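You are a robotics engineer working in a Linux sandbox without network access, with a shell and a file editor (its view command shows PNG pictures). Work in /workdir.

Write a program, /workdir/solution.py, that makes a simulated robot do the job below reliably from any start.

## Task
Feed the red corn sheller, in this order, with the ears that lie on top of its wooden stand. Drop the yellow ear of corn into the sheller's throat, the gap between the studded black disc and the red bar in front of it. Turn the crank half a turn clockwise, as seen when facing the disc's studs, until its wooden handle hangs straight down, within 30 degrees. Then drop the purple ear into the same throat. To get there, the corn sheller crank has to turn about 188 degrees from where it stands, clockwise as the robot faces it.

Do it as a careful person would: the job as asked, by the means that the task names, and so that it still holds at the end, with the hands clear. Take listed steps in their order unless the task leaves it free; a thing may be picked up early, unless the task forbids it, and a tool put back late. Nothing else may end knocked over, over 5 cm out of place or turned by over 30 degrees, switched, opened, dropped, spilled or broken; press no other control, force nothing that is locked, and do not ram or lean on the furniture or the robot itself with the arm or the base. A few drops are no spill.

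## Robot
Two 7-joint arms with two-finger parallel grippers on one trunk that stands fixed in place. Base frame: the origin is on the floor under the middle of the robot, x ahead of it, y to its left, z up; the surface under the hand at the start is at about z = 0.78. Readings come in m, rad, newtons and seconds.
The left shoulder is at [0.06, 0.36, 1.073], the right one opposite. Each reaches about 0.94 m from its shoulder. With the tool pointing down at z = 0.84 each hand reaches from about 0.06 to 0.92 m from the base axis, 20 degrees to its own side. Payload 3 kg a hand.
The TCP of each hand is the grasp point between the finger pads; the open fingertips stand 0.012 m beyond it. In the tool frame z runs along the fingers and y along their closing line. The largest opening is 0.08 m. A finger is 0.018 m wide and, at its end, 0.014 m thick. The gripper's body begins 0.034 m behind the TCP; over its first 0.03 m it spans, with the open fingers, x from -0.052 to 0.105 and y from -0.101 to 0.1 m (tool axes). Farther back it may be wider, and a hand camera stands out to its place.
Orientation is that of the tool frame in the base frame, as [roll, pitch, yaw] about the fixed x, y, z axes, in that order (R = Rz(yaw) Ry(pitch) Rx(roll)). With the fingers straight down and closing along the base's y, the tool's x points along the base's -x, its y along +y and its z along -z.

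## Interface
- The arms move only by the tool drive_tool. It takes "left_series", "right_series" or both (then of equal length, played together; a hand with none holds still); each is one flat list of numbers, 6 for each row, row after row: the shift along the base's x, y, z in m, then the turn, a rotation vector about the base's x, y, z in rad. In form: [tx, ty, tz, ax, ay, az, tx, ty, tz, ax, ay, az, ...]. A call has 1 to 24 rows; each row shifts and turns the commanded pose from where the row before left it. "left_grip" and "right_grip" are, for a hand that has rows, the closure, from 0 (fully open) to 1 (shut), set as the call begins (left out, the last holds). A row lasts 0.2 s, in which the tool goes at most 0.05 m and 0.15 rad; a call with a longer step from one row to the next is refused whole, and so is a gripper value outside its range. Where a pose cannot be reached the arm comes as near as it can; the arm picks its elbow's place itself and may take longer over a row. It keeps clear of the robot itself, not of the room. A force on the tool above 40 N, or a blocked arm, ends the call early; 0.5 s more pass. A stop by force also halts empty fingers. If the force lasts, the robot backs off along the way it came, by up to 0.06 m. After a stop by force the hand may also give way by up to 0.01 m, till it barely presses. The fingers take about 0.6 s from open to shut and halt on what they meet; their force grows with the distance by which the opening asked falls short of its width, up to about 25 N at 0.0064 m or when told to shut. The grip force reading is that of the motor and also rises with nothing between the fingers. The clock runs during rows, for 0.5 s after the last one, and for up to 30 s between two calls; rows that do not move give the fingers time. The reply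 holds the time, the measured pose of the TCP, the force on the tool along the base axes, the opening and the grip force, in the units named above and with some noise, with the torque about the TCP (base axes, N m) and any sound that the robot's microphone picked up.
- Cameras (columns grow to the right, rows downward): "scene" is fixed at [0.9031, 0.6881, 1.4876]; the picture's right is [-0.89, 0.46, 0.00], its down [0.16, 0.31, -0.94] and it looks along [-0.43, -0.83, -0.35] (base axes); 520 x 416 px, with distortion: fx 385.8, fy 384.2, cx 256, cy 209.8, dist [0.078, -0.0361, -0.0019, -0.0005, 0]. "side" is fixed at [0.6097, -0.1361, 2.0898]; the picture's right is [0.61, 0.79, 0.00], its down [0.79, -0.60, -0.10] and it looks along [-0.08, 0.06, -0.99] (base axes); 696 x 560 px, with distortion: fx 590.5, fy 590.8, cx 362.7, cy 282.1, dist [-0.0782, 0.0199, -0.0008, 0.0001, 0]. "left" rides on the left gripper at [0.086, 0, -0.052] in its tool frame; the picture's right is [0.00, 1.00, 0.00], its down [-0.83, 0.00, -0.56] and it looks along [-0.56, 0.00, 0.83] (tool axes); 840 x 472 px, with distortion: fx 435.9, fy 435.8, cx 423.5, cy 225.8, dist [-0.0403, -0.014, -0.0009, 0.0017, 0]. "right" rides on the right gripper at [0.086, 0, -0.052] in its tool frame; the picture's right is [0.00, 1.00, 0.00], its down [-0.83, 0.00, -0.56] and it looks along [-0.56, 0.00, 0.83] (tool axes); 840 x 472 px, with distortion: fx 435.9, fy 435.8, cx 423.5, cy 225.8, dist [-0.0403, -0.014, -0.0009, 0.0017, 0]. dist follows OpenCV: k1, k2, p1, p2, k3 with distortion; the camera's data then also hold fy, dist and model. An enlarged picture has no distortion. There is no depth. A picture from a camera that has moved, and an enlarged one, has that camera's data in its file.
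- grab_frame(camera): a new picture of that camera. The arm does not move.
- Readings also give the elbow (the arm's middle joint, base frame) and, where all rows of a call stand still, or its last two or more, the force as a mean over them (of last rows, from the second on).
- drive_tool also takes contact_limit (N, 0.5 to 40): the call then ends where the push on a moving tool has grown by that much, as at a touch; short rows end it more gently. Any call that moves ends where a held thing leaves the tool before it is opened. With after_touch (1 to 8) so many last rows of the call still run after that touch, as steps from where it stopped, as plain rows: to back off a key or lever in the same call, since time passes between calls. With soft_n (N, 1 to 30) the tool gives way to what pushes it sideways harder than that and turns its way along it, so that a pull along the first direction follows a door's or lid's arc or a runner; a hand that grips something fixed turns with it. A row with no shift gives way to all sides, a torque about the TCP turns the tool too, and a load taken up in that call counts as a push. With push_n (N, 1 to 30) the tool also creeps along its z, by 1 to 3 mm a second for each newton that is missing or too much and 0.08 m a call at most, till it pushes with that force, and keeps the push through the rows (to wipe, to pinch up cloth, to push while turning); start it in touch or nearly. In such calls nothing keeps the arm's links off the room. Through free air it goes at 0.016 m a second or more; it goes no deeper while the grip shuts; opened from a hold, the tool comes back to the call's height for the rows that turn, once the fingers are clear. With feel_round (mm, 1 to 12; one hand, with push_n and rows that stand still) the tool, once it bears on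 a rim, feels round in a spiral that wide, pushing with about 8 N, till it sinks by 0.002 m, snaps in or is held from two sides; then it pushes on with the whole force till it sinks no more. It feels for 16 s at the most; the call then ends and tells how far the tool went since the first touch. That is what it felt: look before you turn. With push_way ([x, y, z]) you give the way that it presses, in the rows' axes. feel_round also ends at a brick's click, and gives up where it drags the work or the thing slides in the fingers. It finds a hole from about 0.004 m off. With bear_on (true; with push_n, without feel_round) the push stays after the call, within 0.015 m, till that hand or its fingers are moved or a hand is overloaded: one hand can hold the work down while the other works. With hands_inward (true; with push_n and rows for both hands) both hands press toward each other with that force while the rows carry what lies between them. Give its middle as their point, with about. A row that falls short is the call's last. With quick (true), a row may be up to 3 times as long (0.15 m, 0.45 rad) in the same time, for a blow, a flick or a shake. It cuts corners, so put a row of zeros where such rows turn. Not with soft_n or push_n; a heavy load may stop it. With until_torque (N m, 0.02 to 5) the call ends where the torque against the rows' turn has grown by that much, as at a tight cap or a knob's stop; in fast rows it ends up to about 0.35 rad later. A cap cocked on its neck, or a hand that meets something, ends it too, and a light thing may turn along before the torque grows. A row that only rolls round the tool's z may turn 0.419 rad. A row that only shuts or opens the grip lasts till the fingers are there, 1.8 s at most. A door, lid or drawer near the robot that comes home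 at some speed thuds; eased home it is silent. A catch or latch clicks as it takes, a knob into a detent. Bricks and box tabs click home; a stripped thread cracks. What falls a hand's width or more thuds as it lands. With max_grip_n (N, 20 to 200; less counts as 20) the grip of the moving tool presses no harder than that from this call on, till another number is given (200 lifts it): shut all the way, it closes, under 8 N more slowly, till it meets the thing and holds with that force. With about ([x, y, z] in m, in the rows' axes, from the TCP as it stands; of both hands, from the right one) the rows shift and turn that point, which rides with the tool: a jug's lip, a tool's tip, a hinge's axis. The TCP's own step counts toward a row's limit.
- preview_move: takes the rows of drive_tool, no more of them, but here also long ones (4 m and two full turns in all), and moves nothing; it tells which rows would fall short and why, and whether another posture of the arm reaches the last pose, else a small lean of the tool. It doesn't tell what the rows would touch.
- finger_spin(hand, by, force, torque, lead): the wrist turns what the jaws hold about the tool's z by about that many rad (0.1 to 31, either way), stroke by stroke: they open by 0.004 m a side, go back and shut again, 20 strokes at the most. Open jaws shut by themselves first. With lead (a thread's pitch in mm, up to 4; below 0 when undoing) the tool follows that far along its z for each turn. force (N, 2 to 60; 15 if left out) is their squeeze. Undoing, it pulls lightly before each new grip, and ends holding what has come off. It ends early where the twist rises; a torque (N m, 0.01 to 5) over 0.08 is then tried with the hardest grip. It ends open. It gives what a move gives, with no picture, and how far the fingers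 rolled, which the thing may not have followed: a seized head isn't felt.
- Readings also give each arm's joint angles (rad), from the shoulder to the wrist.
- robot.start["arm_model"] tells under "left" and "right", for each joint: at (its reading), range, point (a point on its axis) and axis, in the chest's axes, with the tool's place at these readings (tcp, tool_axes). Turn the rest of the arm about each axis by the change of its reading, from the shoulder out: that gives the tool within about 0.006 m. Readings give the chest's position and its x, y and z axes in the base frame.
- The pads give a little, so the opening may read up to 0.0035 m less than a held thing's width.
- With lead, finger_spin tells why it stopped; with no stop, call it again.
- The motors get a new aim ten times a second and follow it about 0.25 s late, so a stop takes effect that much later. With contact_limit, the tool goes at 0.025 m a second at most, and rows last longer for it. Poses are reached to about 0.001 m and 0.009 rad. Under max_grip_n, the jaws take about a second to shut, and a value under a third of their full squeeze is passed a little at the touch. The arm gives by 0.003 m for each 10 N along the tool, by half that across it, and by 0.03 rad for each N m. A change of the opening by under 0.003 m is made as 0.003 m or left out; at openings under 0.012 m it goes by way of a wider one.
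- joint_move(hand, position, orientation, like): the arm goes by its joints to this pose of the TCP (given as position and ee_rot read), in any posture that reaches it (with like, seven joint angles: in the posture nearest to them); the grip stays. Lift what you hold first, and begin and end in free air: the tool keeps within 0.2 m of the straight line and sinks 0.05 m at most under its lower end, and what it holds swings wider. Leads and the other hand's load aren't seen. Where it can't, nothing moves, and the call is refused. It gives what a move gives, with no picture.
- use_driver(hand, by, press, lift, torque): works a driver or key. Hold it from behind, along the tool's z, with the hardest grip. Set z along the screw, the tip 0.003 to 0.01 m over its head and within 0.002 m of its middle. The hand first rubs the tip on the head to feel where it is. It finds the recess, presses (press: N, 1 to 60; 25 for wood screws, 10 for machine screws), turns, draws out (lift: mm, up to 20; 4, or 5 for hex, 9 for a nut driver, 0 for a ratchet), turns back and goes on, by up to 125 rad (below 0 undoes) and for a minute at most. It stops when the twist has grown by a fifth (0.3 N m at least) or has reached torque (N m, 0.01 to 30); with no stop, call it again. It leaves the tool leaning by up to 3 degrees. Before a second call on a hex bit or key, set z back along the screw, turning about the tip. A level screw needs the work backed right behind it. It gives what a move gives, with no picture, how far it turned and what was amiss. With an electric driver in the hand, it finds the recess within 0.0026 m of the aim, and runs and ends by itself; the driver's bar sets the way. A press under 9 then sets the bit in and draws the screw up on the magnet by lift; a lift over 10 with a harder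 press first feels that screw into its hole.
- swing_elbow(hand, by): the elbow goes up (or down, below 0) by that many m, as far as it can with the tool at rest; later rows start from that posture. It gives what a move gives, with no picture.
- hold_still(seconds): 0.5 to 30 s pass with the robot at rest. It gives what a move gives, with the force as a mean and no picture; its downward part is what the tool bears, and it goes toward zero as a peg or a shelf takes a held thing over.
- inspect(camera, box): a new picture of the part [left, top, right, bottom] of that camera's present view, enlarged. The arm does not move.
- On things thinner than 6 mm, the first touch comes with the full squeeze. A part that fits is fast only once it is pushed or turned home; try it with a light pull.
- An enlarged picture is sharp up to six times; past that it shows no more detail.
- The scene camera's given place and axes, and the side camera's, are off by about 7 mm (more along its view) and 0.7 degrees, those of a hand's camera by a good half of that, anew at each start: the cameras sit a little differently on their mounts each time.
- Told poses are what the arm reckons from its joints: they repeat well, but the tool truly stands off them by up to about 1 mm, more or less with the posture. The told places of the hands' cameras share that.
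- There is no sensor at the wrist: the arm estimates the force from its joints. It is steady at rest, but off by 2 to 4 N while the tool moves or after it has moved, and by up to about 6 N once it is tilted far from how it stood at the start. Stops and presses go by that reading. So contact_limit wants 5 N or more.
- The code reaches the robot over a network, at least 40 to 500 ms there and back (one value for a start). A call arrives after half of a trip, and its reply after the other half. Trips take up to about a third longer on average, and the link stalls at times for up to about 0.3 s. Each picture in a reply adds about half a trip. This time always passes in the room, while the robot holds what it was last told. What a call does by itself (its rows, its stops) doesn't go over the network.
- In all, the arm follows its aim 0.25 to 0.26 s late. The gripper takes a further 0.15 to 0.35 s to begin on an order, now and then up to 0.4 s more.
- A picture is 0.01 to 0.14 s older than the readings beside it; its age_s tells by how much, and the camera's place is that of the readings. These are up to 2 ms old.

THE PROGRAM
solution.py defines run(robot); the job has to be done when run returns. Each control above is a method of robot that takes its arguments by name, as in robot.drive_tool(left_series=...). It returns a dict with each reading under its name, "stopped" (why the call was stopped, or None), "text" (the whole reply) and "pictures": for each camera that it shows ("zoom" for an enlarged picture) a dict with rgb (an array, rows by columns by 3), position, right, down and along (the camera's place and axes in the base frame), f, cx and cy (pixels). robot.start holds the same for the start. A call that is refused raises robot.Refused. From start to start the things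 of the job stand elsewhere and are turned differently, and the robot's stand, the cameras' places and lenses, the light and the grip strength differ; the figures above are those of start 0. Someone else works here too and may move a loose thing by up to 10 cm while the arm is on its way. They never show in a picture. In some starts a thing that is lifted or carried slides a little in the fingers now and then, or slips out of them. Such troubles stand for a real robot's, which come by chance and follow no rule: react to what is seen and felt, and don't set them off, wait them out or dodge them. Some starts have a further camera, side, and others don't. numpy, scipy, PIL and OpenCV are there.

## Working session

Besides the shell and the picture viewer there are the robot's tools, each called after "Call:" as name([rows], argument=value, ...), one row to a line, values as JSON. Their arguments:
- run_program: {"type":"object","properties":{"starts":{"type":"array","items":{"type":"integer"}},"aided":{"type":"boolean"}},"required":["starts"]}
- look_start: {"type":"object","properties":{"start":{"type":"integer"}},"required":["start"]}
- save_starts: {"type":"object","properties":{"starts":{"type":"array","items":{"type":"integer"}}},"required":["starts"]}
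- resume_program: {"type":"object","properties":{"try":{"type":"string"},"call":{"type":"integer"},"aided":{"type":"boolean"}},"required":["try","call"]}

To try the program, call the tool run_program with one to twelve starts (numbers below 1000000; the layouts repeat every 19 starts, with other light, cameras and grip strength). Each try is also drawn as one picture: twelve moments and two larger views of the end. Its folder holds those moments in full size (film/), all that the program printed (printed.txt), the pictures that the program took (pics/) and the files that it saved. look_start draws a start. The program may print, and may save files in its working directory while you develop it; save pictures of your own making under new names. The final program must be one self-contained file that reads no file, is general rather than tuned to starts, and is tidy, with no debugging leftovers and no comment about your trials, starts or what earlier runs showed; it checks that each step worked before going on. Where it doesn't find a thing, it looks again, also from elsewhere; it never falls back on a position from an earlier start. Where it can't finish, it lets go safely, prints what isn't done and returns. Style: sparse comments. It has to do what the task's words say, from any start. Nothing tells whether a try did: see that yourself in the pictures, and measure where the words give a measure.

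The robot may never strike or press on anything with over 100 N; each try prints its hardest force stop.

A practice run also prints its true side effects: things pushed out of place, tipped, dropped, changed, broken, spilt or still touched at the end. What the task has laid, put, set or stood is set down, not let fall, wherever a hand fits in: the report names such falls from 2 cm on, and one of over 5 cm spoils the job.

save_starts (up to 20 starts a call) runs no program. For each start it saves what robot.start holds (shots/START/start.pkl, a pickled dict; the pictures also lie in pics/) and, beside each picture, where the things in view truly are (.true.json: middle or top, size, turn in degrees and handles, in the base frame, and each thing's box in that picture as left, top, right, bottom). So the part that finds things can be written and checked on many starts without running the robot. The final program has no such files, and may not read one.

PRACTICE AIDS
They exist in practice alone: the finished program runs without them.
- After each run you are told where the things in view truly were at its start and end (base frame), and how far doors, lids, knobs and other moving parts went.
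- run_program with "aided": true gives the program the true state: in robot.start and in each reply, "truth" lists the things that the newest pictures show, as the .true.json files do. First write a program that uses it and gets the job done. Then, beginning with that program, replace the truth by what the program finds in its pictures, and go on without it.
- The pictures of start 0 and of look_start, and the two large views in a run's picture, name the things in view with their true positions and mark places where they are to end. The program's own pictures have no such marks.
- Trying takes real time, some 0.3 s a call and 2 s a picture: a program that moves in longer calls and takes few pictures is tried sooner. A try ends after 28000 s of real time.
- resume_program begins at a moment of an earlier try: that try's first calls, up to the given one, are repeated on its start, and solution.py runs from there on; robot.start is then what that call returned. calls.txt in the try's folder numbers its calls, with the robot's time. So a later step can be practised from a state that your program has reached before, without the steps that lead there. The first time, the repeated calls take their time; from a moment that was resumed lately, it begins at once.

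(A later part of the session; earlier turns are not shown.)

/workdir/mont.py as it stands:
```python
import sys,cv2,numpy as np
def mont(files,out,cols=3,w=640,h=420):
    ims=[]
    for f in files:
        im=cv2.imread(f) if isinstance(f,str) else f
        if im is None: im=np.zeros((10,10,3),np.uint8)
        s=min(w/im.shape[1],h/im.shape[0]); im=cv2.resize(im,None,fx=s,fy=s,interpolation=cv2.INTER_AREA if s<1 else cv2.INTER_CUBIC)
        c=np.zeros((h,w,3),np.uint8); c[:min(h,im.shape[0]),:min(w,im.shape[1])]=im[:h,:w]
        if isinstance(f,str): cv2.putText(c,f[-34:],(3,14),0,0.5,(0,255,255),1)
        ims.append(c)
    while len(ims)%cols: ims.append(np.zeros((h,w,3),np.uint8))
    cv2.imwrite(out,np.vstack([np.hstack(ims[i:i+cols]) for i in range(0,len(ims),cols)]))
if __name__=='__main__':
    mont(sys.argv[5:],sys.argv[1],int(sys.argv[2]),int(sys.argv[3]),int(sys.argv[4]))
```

View /workdir/v/scene.png

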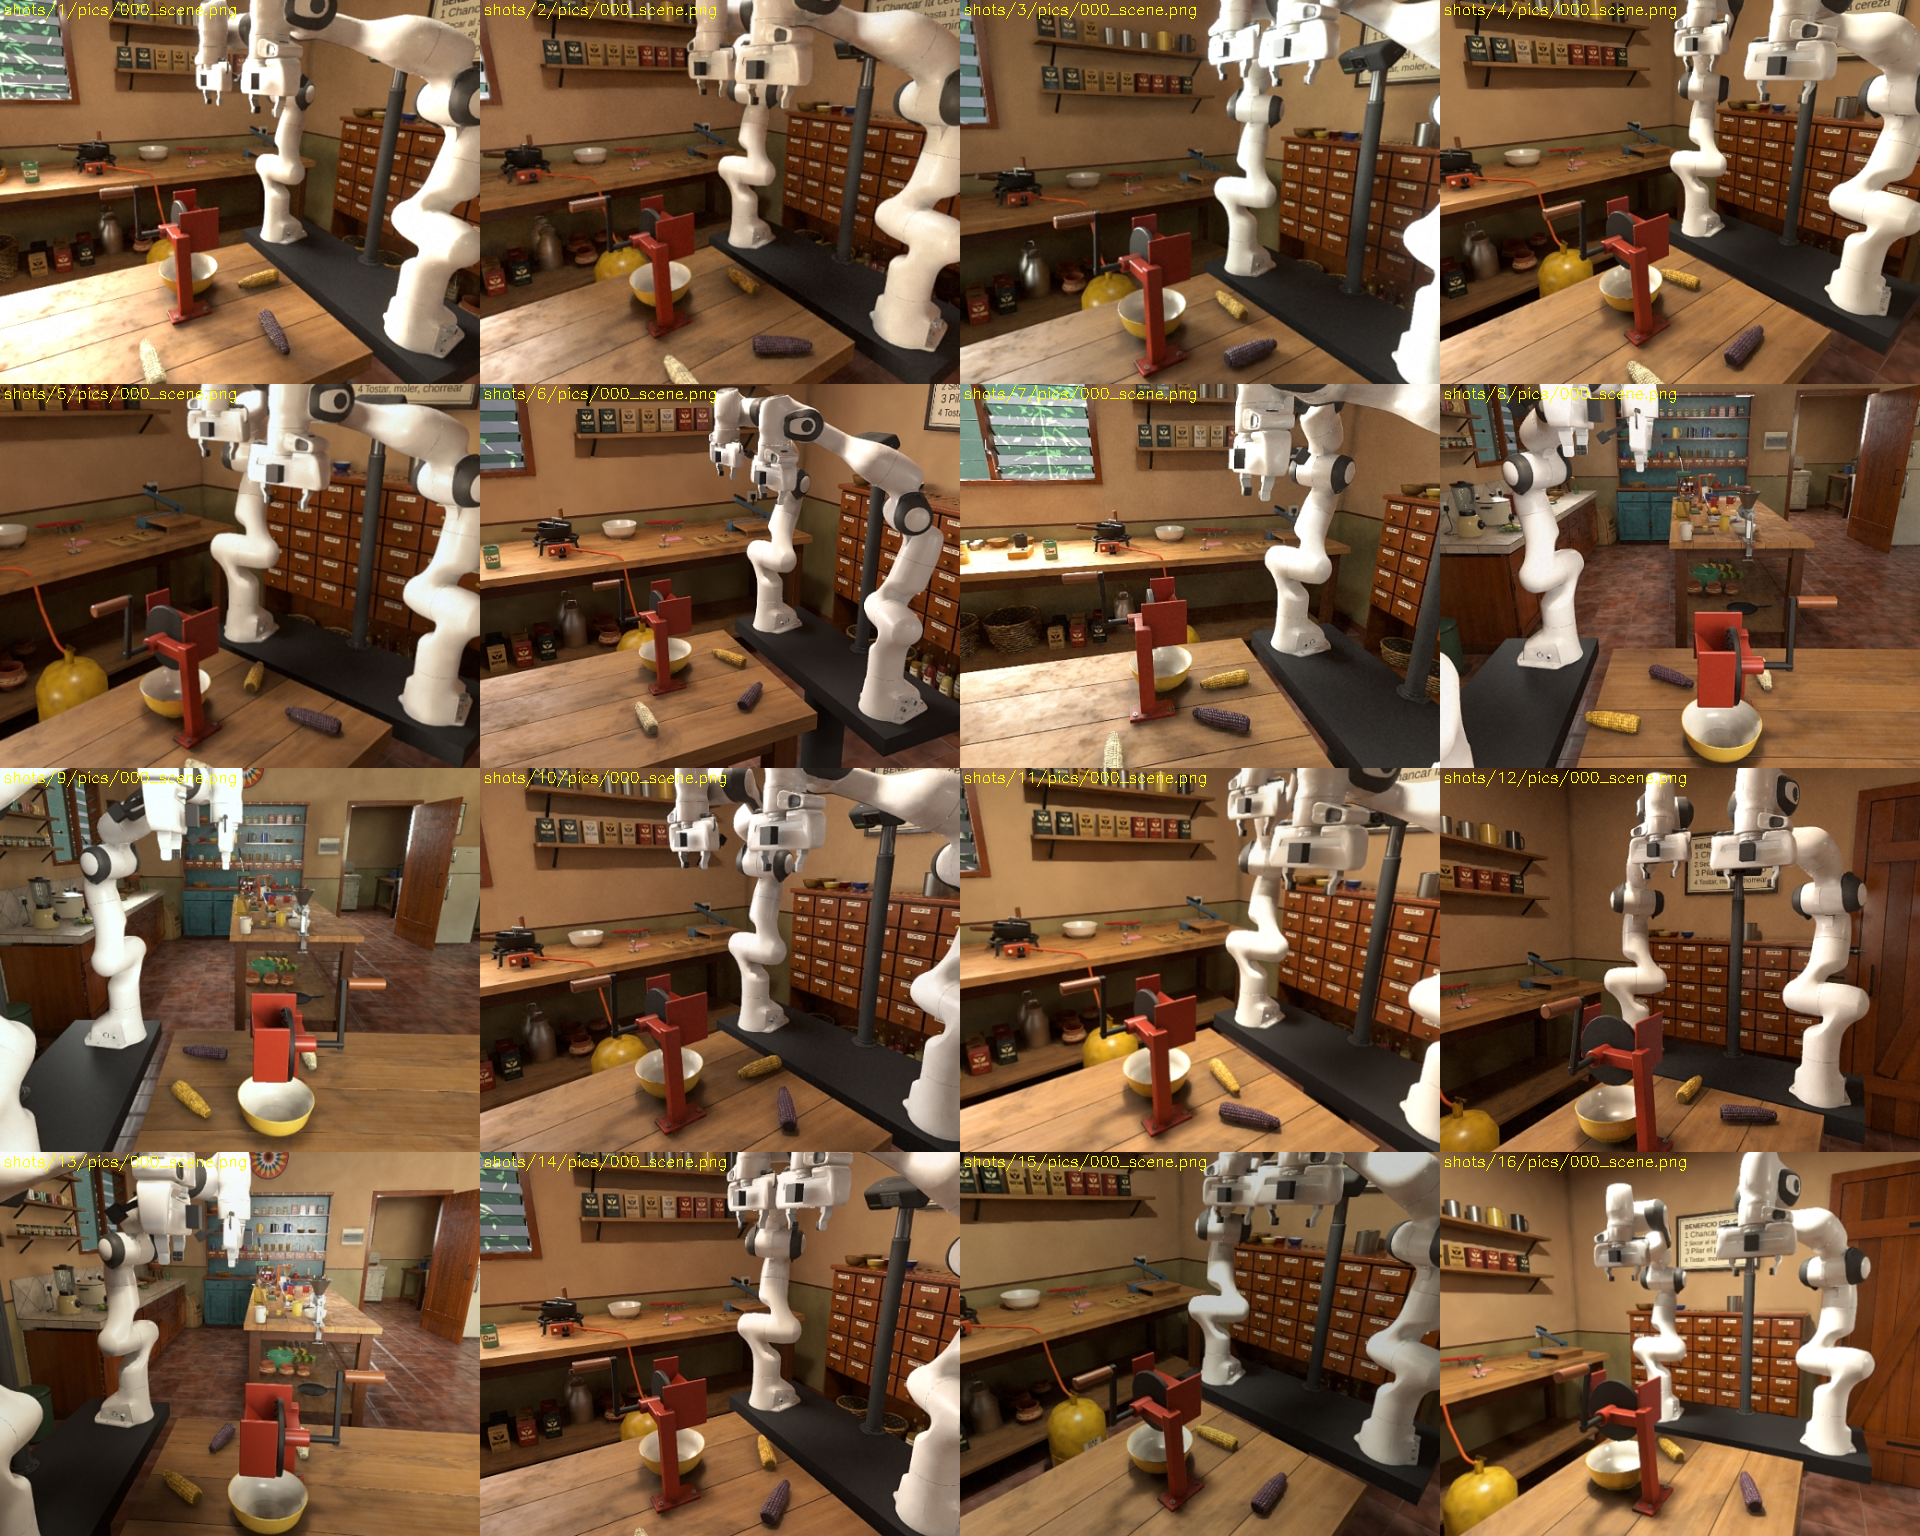

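```bash
cd /workdir; python3 mont.py v/side.png 4 480 384 $(for i in $(seq 1 16); do echo shots/$i/pics/000_side.png; done); python3 mont.py v/right.png 3 640 360 $(for i in $(seq 1 12); do echo shots/$i/pics/000_right.png; done)
```

```text
(no output)
```

View /workdir/v/side.png

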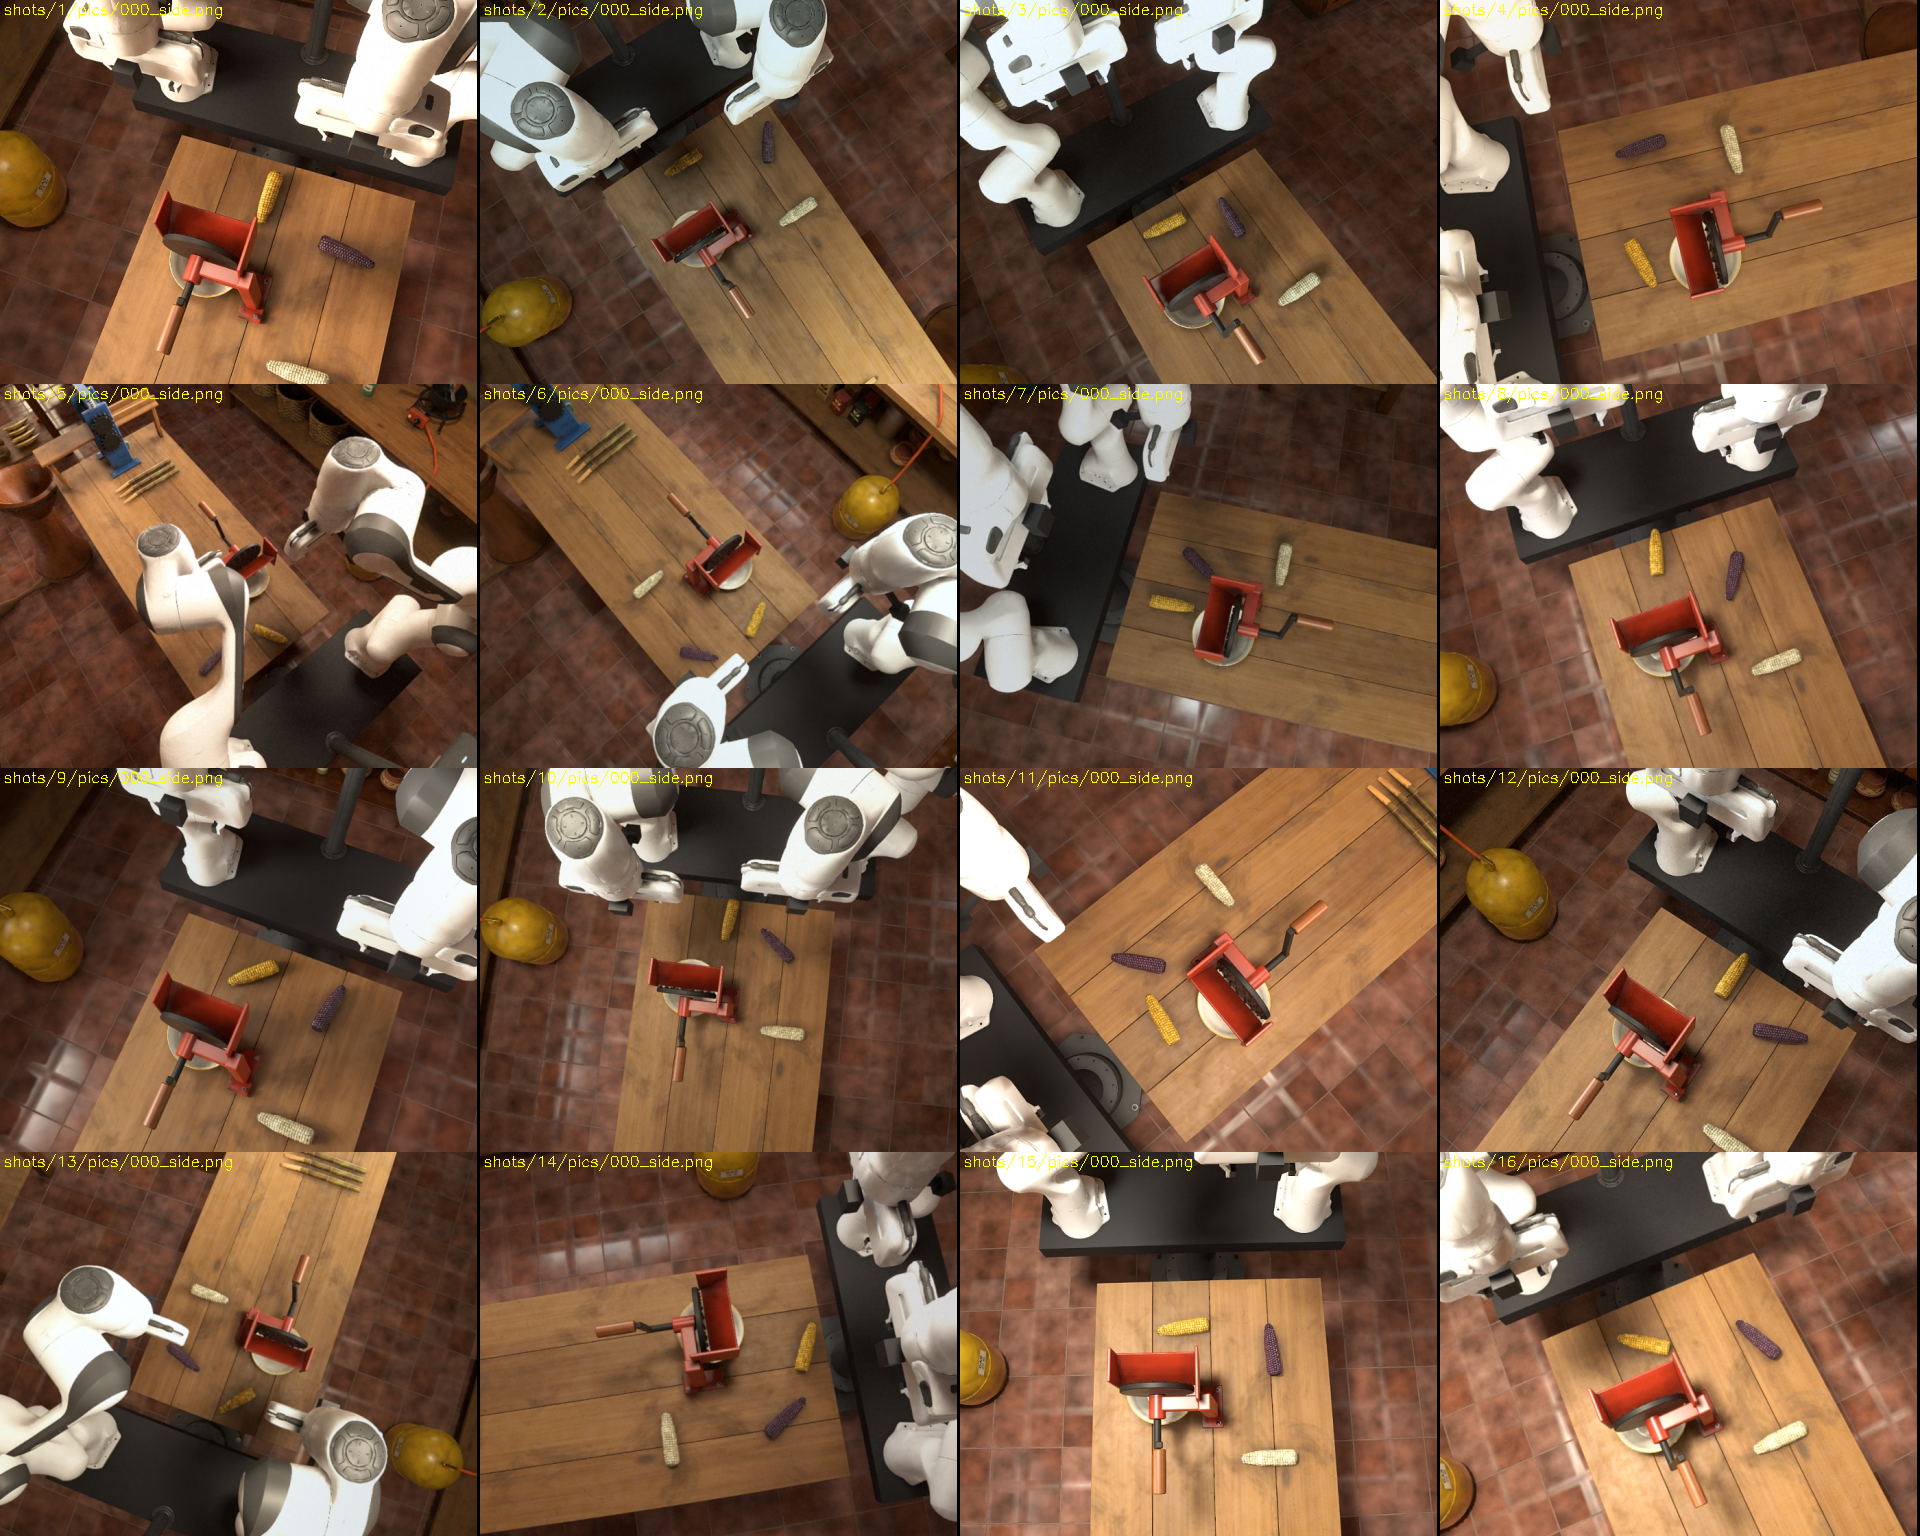

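View /workdir/v/right.png

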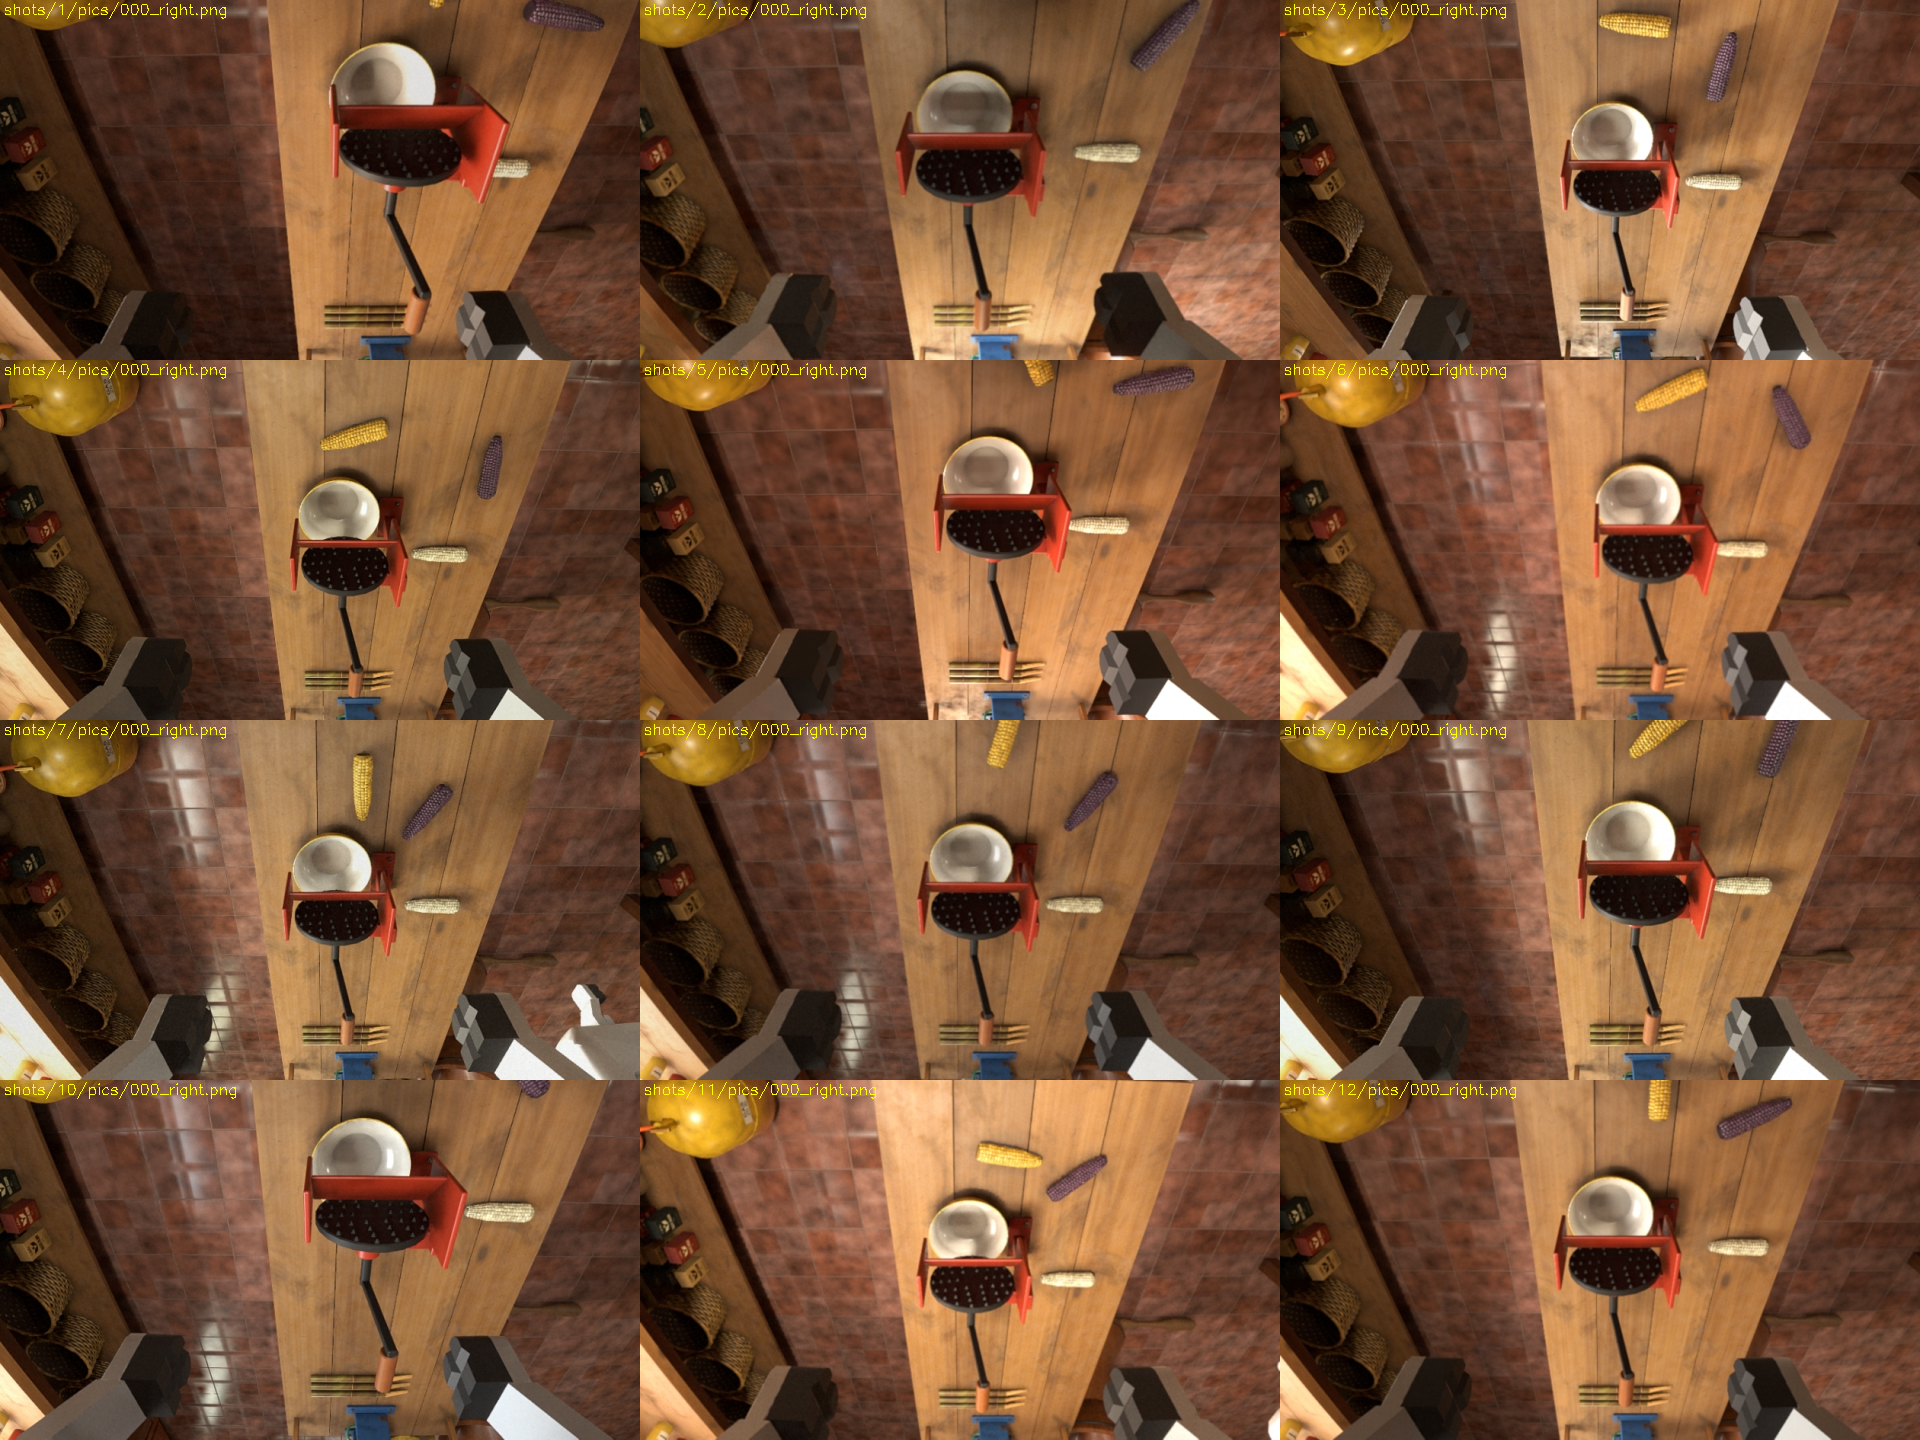

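```bash
cd /workdir; cat > solution.py <<'E'
import numpy as np, pickle
from scipy.spatial.transform import Rotation as Rot
def proj(p,P):
    d=np.array(P)-p['position']; z=d@p['along']
    return np.array([p['cx']+p['f']*(d@p['right'])/z,p['cy']+p['f']*(d@p['down'])/z])
def run(robot):
    s=robot.start
    print(s['truth'])
    tr=s['truth']
    if isinstance(tr,dict): tr=tr['things']
    piv=np.array([t for t in tr if 'pivot' in t][0]['pivot'])
    out=[]
    for cam,h in (('scene',70),('side',80),('right',130),('left',140)):
        u,v=proj(s['pictures'][cam],piv+[0.03,0,0.0])
        r=robot.inspect(camera=cam,box=[int(u-h),int(v-h),int(u+h),int(v+h)])
        print(r['text']); print(r['pictures'].keys())
        out.append(r['pictures']['zoom'])
    r=robot.drive_tool(left_series=[0,0.04,0,0,0,0]*3)
    print(r['text']); print(r.keys(), r['pictures'].keys())
    r=robot.preview_move(right_series=[0.4,0.1,-0.25,0,0,0, 0,0,-0.3,0,0,0, 0.5,0,0,0,0,0])
    print(r)
    r=robot.grab_frame(camera='right')
    print(r['text']); print(r.keys(), r['pictures'].keys())
    pickle.dump(out,open('zooms.pkl','wb'))
E
```

```text
(no output)
```

Call:
run_program(starts=[13,12], aided=true)

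```text
start 13: the program ran to its end; ended at 3 s after 7 calls; force stops 0; side effects: none; picture: runs/002_start13/film.png
truly, at the start (base frame, m): dried corn ear middle [0.354, -0.113, 0.799], turned 140.0 degrees; corn sheller's throat top [0.575, -0.18, 0.985], turned 0.0 degrees; corn sheller crank middle [0.641, -0.177, 1.022], turned to 172.0 degrees (shut 0.0, open 360.0); dried corn ear middle [0.437, 0.134, 0.799], turned -110.0 degrees
truly, at the end (base frame, m): dried corn ear middle [0.354, -0.113, 0.799], turned 140.0 degrees; corn sheller's throat top [0.575, -0.18, 0.985], turned 0.0 degrees; corn sheller crank middle [0.641, -0.177, 1.022], turned to 172.0 degrees (shut 0.0, open 360.0); dried corn ear middle [0.437, 0.134, 0.799], turned -110.0 degrees
truly, parts that move: corn sheller crank turns from 0 (shut) to 360 (open) degrees: 172 at the start, 172 to 172 on the way, 172 at the end
t_keys(['zoom'])
3.49 times; it has an f, cx and cy of its own
dict_keys(['zoom'])
1.80 times; it has an f, cx and cy of its own
dict_keys(['zoom'])
1.58 times; it has an f, cx and cy of its own
dict_keys(['zoom'])
t: 2.2
left_position: [0.4698, 0.2371, 1.3768]
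left_ee_rot: [-3.138, -0.002, 3.14]
left_force: [-0.2, -1.6, 1.9]
left_moment: [0.25, -0.04, 0.16]
left_gripper_width: 0.0802
left_finger_force: 0.0
left_joint angles: [0.337, -0.278, -0.038, 1.571, -0.007, 1.848, 0.297]
left_elbow: [0.0539, 0.365, 1.399]
right_position: [0.3964, -0.2795, 1.4087]
right_ee_rot: [-3.141, 0.0, -3.141]
right_force: [1.2, -1.6, -1.2]
right_moment: [0.14, -0.01, -0.04]
right_gripper_width: 0.0802
right_finger_force: 0.0
right_joint angles: [0.086, -0.461, 0.091, 1.637, 0.044, 1.963, 0.185]
right_elbow: [-0.0071, -0.3581, 1.3932]
left joints allow a turn about the tool's z of: [4.014, -1.745]
chest position: [0.0001, -0.0002, 1.0731]
chest axes: [[1.0, 0.0, -0.0001], [0.0, 1.0, 0.0002], [0.0001, -0.0002, 1.0]]
dict_keys(['stopped', 'text', 't', 'left_position', 'left_ee_rot', 'left_force', 'left_moment', 'left_gripper_width', 'left_finger_force', 'left_joint angles', 'left_elbow', 'right_position', 'right_ee_rot', 'right_force', 'right_moment', 'right_gripper_width', 'right_finger_force', 'right_joint angles', 'right_elbow', "left joints allow a turn about the tool's z of", 'chest position', 'chest axes', 'truth', 'pictures']) dict_keys([])
{'stopped': None, 'text': 'right hand would fall short: row 1, 3 (row 1: the arm is stretched; short by 0.02 m and 0.0 rad; no clear posture reaches the last pose from here)', 'right hand would fall short': 'row 1, 3 (row 1: the arm is stretched; short by 0.02 m and 0.0 rad; no clear posture reaches the last pose from here)', 'truth': [{'name': 'dried corn ear', 'centre': [0.354, -0.113, 0.799], 'size': [0.15, 0.041, 0.041], 'yaw': 140.0, 'tilt': 1, 'foot_top_z': [0.777, 0.821]}, {'name': "corn sheller's throat", 'top': [0.575, -0.18, 0.985], 'size': [0.07, 0.176], 'yaw': 0.0}, {'name': 'corn sheller crank',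 'centre': [0.641, -0.177, 1.022], 'handles': [[0.785, -0.159, 1.149]], 'moves': 'turns', 'axis': [1.0, 0.0, 0.0], 'pivot': [0.6, -0.18, 1.0], 'now': 172.0, 'shut_open': [0.0, 360.0]}, {'name': 'dried corn ear', 'centre': [0.437, 0.134, 0.799], 'size': [0.15, 0.041, 0.041], 'yaw': -110.0, 'tilt': 1, 'foot_top_z': [0.777, 0.821]}], 'pictures': {}}
taken
dict_keys(['stopped', 'text', 'taken', 'truth', 'pictures']) dict_keys(['right'])

start 12: the program ran to its end; ended at 2 s after 7 calls; force stops 0; side effects: none; picture: runs/002_start12/film.png
truly, at the start (base frame, m): dried corn ear middle [0.313, 0.009, 0.799], turned -179.0 degrees; corn sheller's throat top [0.575, -0.08, 0.985], turned 0.0 degrees; corn sheller crank middle [0.641, -0.077, 1.022], turned to 172.0 degrees (shut 0.0, open 360.0); dried corn ear middle [0.381, 0.209, 0.799], turned 115.0 degrees
truly, at the end (base frame, m): dried corn ear middle [0.313, 0.009, 0.799], turned -179.0 degrees; corn sheller's throat top [0.575, -0.08, 0.985], turned 0.0 degrees; corn sheller crank middle [0.641, -0.077, 1.022], turned to 172.0 degrees (shut 0.0, open 360.0); dried corn ear middle [0.381, 0.209, 0.799], turned 115.0 degrees
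truly, parts that move: corn sheller crank turns from 0 (shut) to 360 (open) degrees: 172 at the start, 172 to 172 on the way, 172 at the end
f its own
dict_keys(['zoom'])
3.47 times; it has an f, cx and cy of its own
dict_keys(['zoom'])
1.81 times; it has an f, cx and cy of its own
dict_keys(['zoom'])
1.60 times; it has an f, cx and cy of its own
dict_keys(['zoom'])
t: 1.6
left_position: [0.4369, 0.3308, 1.4117]
left_ee_rot: [-3.136, -0.003, 3.14]
left_force: [0.0, -1.5, 0.2]
left_moment: [0.1, -0.09, 0.04]
left_gripper_width: 0.08
left_finger_force: 0.0
left_joint angles: [0.129, -0.36, -0.038, 1.545, -0.009, 1.96, 0.089]
left_elbow: [0.0259, 0.3679, 1.398]
right_position: [0.3188, -0.1054, 1.463]
right_ee_rot: [-3.142, 0.0, 3.141]
right_force: [-0.4, 2.4, -0.5]
right_moment: [-0.23, -0.08, 0.0]
right_gripper_width: 0.08
right_finger_force: 0.1
right_joint angles: [0.609, -0.286, 0.117, 1.306, 0.037, 2.121, 0.74]
right_elbow: [0.0461, -0.358, 1.3989]
left joints allow a turn about the tool's z of: [4.887, -2.094]
chest position: [0.0001, -0.0005, 1.0731]
chest axes: [[1.0, 0.0, 0.0], [0.0, 1.0, 0.0003], [0.0, -0.0003, 1.0]]
dict_keys(['stopped', 'text', 't', 'left_position', 'left_ee_rot', 'left_force', 'left_moment', 'left_gripper_width', 'left_finger_force', 'left_joint angles', 'left_elbow', 'right_position', 'right_ee_rot', 'right_force', 'right_moment', 'right_gripper_width', 'right_finger_force', 'right_joint angles', 'right_elbow', "left joints allow a turn about the tool's z of", 'chest position', 'chest axes', 'truth', 'pictures']) dict_keys([])
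{'stopped': None, 'text': 'right hand would fall short: row 1, 2, 3 (row 1: the arm is stretched; short by 0.056 m and 0.0 rad; no clear posture reaches the last pose from here)', 'right hand would fall short': 'row 1, 2, 3 (row 1: the arm is stretched; short by 0.056 m and 0.0 rad; no clear posture reaches the last pose from here)', 'truth': [{'name': 'dried corn ear', 'centre': [0.313, 0.009, 0.799], 'size': [0.15, 0.041, 0.041], 'yaw': -179.0, 'tilt': 1, 'foot_top_z': [0.777, 0.821]}, {'name': "corn sheller's throat", 'top': [0.575, -0.08, 0.985], 'size': [0.07, 0.176], 'yaw': 0.0}, {'name': 'corn sheller crank', 'centre': [0.641, -0.077, 1.022], 'handles': [[0.785, -0.059, 1.149]], 'moves': 'turns', 'axis': [1.0, 0.0, 0.0], 'pivot': [0.6, -0.08, 1.0], 'now': 172.0, 'shut_open': [0.0, 360.0]}, {'name': 'dried corn ear', 'centre': [0.381, 0.209, 0.799], 'size': [0.15, 0.041, 0.041], 'yaw': 115.0, 'tilt': 1, 'foot_top_z': [0.777, 0.821]}], 'pictures': {}}
taken
dict_keys(['stopped', 'text', 'taken', 'truth', 'pictures']) dict_keys(['right'])
```

```bash
cd /workdir; ls -R runs/002_start13; cat runs/002_start13/calls.txt; python3 mont.py v/z.png 4 480 480 runs/002_start13/pics/*zoom*.png runs/002_start12/pics/*zoom*.png
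```

```text
runs/002_start13:
calls.txt
film
film.png
pics
printed.txt
solution.py
zooms.pkl

runs/002_start13/film:
00_0s.png
01_0s.png
02_0s.png
03_0s.png
04_0s.png
05_0s.png
06_3s.png
07_3s.png
08_3s.png
09_3s.png
10_3s.png
11_3s.png

runs/002_start13/pics:
000_left.json
000_left.png
000_right.json
000_right.png
000_scene.json
000_scene.png
000_side.json
000_side.png
001_zoom.json
001_zoom.png
002_zoom.json
002_zoom.png
003_zoom.json
003_zoom.png
004_zoom.json
004_zoom.png
007_right.json
007_right.png
1 0.1 s inspect
2 0.4 s inspect
3 0.6 s inspect
4 0.9 s inspect
5 2.2 s drive_tool
6 2.4 s preview_move
7 2.5 s grab_frame
```

View /workdir/v/z.png

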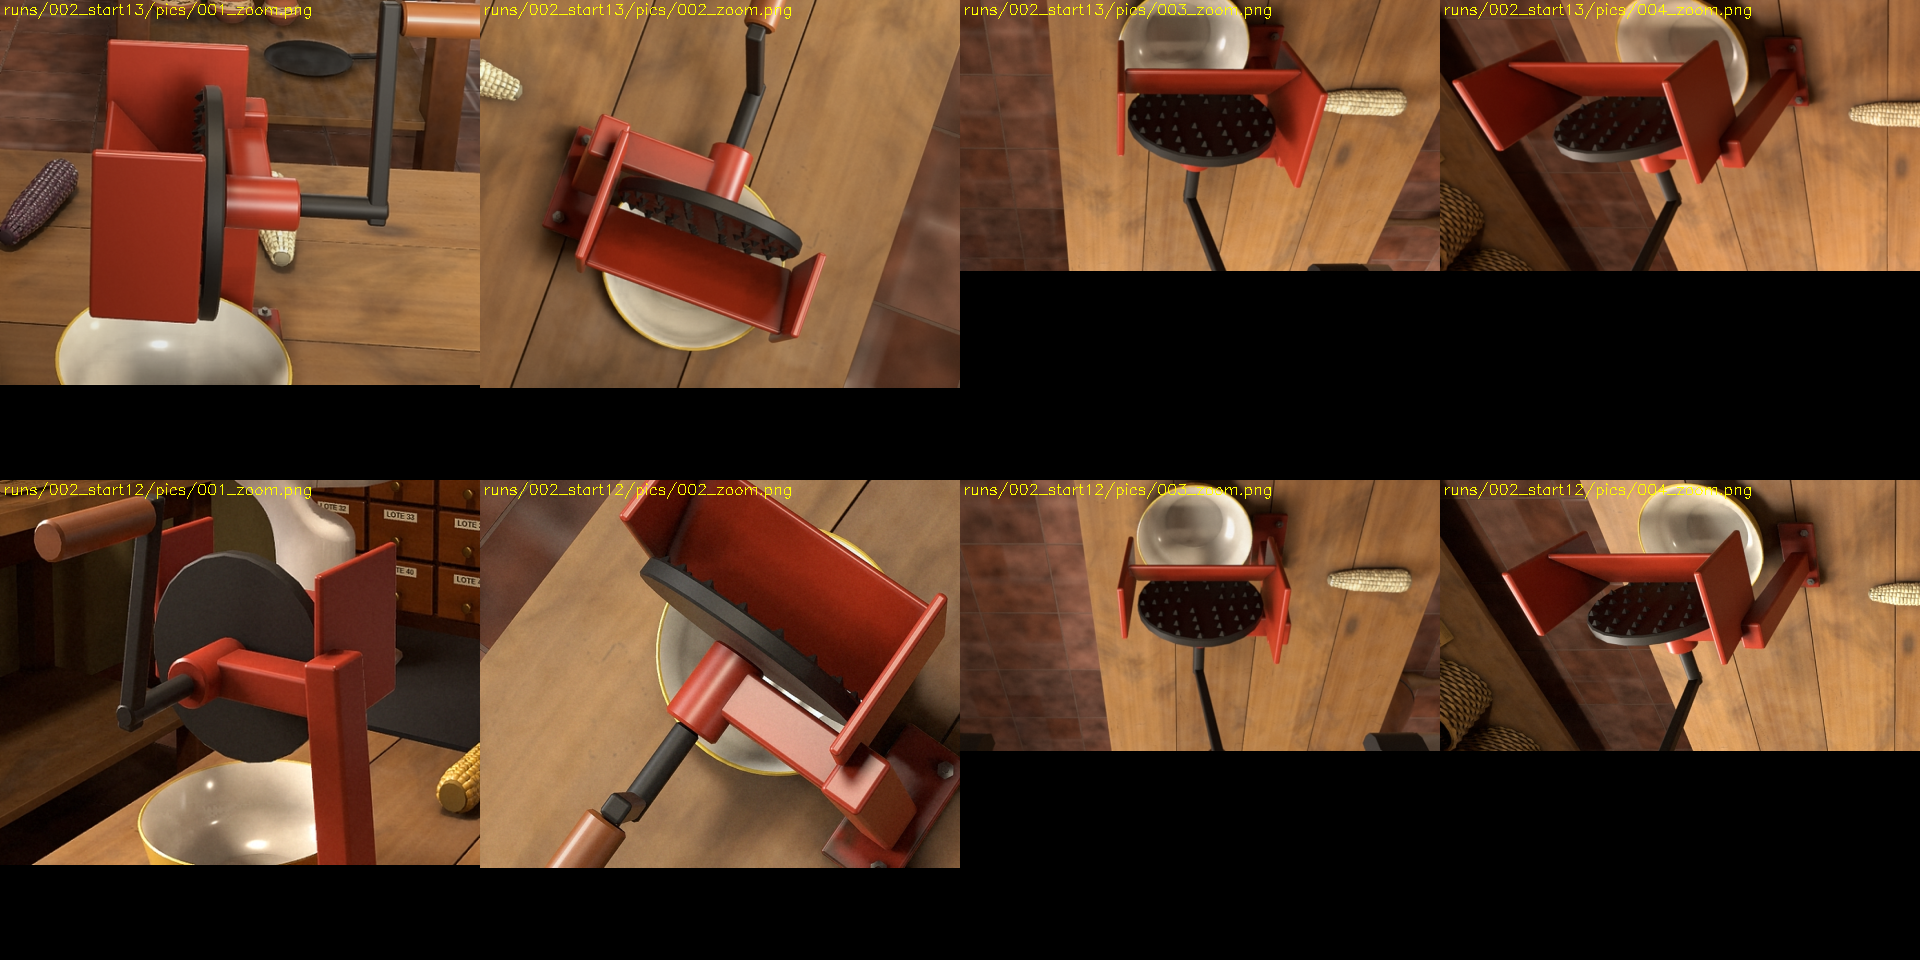

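```bash
cd /workdir; cat > lib.py <<'E'
import numpy as np, cv2, json, pickle
np.set_printoptions(precision=4,suppress=True)
def load(f):
    d=json.load(open(f.replace('.png','.json')))
    for k in ('position','right','down','along'): d[k]=np.array(d[k],float)
    d['rgb']=cv2.imread(f)[:,:,::-1].copy()
    return d
def Kd(p):
    K=np.array([[p['f'],0,p['cx']],[0,p.get('fy',p['f']),p['cy']],[0,0,1.]])
    return K,np.array(p.get('dist',[0]*5),float)
def proj(p,P):
    P=np.atleast_2d(P)-p['position']; R=np.array([p['right'],p['down'],p['along']])
    K,D=Kd(p)
    return cv2.projectPoints((P@R.T).astype(float),np.zeros(3),np.zeros(3),K,D)[0].reshape(-1,2)
def ray(p,uv):
    K,D=Kd(p)
    n=cv2.undistortPoints(np.array(uv,float).reshape(-1,1,2),K,D).reshape(-1,2)
    d=n[:,:1]*p['right']+n[:,1:]*p['down']+p['along']
    return d/np.linalg.norm(d,axis=1,keepdims=True)
def tri(obs):
    A=np.zeros((3,3));b=np.zeros(3)
    for p,uv in obs:
        d=ray(p,uv)[0];M=np.eye(3)-np.outer(d,d);A+=M;b+=M@p['position']
    return np.linalg.solve(A,b)
E
python3 - <<'E'
from lib import *
import glob
Z=[load(f) for f in sorted(glob.glob('runs/002_start13/pics/*zoom.png'))]
for z in Z: print(z['rgb'].shape, z['f'],z['cx'],z['cy'])
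def P(i,x,y):
    z=Z[i]; s=z['rgb'].shape[1]/480
    return z,((x-480*i)*s,y*s)
piv=np.array([0.6,-0.18,1.0])
print('Rcheek top near',tri([P(0,92,151),P(1,797,337)])-piv)
print('Rcheek top far',tri([P(0,204,154),P(1,823,255),P(2,1120,154),P(3,1497,149)])-piv)
print('Lcheek top near',tri([P(0,110,42),P(1,580,265),P(2,1326,95),P(3,1666,102)])-piv)
print('Lcheek top far',tri([P(0,247,46),P(1,628,127),P(2,1298,186),P(3,1702,181)])-piv)
print('bar top L',tri([P(0,111,101),P(1,588,263),P(2,1301,71)])-piv)
print('bar top R',tri([P(1,780,333),P(2,1127,70),P(3,1510,64)])-piv)
print('Rcheek top near',tri([P(0,92,151),P(3,1453,83)])-piv)
print('Rcheek bot near',tri([P(0,91,315),P(3,1553,42)])-piv)
print('Lcheek bot near',tri([P(2,1282,41),P(3,1716,42)])-piv)
print('shaft end',tri([P(0,378,210),P(1,753,93),P(2,1190,197),P(3,1673,200)])-piv)
E
```

```text
(417, 520, 3) 1165.3 87.1 -78.7
(562, 696, 3) 1754.5 163.8 358.6
(475, 840, 3) 785.1 278.3 227.2
(475, 840, 3) 690.4 781.1 294.6
Rcheek top near [-0.0779 -0.0965  0.0856]
Rcheek top far [-0.0055 -0.0972  0.0867]
Lcheek top near [-0.0761  0.0947  0.0906]
Lcheek top far [0.0382 0.0974 0.0847]
bar top L [-0.0758  0.0917  0.0327]
bar top R [-0.0757 -0.0906  0.0323]
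Rcheek top near [-0.0785 -0.1001  0.0875]
Rcheek bot near [-0.0783 -0.0995 -0.0415]
Lcheek bot near [-0.0778  0.0944 -0.0421]
shaft end [ 0.1331 -0.0008 -0.0039]
```

```bash
cd /workdir; cat > base.py <<'E'
import numpy as np, pickle
from scipy.spatial.transform import Rotation as Rot
np.set_printoptions(precision=4,suppress=True,linewidth=200)
def unit(v):
    v=np.array(v,float); return v/np.linalg.norm(v)
def frame(z,xh):
    z=unit(z); x=unit(np.array(xh)-z*(z@np.array(xh))); return np.column_stack([x,np.cross(z,x),z])
CAMP=np.array([0.086,0,-0.052]); CAMR=np.array([[0,1,0],[-0.8267,0,-0.5626],[-0.5626,0,0.8267]])
def look(eye,tgt,down):
    a=unit(np.array(tgt)-eye); d=unit(np.array(down)-a*(a@np.array(down))); r=np.cross(d,a)
    R=np.column_stack([r,d,a])@CAMR
    return np.array(eye)-R@CAMP,R
class B:
    def __init__(s,robot):
        s.r=robot; s.st=robot.start
    def up(s,r):
        if 'left_position' in r: s.st=r
        if r.get('stopped'): print('STOP',r['stopped'])
        return r
    def pose(s,h):
        return np.array(s.st[h+'_position']),Rot.from_euler('xyz',s.st[h+'_ee_rot']).as_matrix()
    def move(s,h,p,R=None,step=0.04,turn=0.13,**kw):
        p0,R0=s.pose(h); R=R0 if R is None else R
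        d=np.r_[np.array(p)-p0,Rot.from_matrix(R@R0.T).as_rotvec()]
        n=int(max(1,np.ceil(np.linalg.norm(d[:3])/step),np.ceil(np.linalg.norm(d[3:])/turn)))
        row=list(map(float,d/n))
        while n>0:
            k=min(n,24); n-=k
            r=s.up(s.r.drive_tool(**{h+'_series':row*k},**kw))
            if r['stopped']: break
        p1,R1=s.pose(h)
        print('move',h,np.array(p),'err',p1-p,round(Rot.from_matrix(R@R1.T).magnitude(),3),'q',r[h+'_joint angles'],'F',r[h+'_force'],'w',r[h+'_gripper_width'])
        return r
    def grip(s,h,g,n=1,**kw):
        r=s.up(s.r.drive_tool(**{h+'_series':[0]*6*n,h+'_grip':g},**kw))
        print('grip',g,r[h+'_gripper_width'],r[h+'_finger_force'],r[h+'_force'],r[h+'_moment'],r[h+'_position'],[ (k,r[k]) for k in r if 'sound' in k or 'heard' in k]); return r
    def truth(s):
        return s.st['truth']
def proj(p,P):
    d=np.array(P)-p['position']; z=d@p['along']
    return np.array([p['cx']+p['f']*(d@p['right'])/z,p['cy']+p['f']*(d@p['down'])/z])
E
cat > e.py <<'E'
def run(robot):
    b=B(robot)
    piv=np.array([t for t in b.truth() if 'pivot' in t][0]['pivot'])
    b.move('left',[0.4,0.3,1.3])
    b.move('right',[0.4,-0.2,1.2])
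    # pictures of the right hand from the left
    p,R=look(np.array([0.4,0.2,1.28]),[0.4,-0.2,1.28],[0,0,-1])
    print(p,R)
    p,R=look(np.array([0.4,0.2,1.28]),[0.4,-0.2,1.28],[1,0,0])
    r=b.up(robot.joint_move(hand='left',position=list(p),orientation=list(Rot.from_matrix(R).as_euler('xyz'))))
    print(r['text'])
    robot.grab_frame(camera='left'); poses=[b.pose('right')]
    b.move('right',[0.4,-0.2,1.2],frame([0,0,-1],[0,1,0]))
    robot.grab_frame(camera='left'); poses.append(b.pose('right'))
    b.grip('right',0.5)
    robot.grab_frame(camera='left'); poses.append(b.pose('right'))
    b.grip('right',0)
    pickle.dump(poses,open('poses.pkl','wb'))
    b.move('left',b.pose('left')[0]+[0,0.2,0])
    for eye,down in (([-0.2,0,0.3],[1,0,0]),([-0.04,0,0.3],[1,0,0]),([0.0,-0.25,0.25],[1,0,0]),([0.03,-0.35,0.0],[1,0,0])):
        p,R=look(piv+eye,piv+[0.0,0,0],down)
        b.move('right',p,R); robot.grab_frame(camera='right')
E
cat base.py e.py > solution.py
```

```text
(no output)
```

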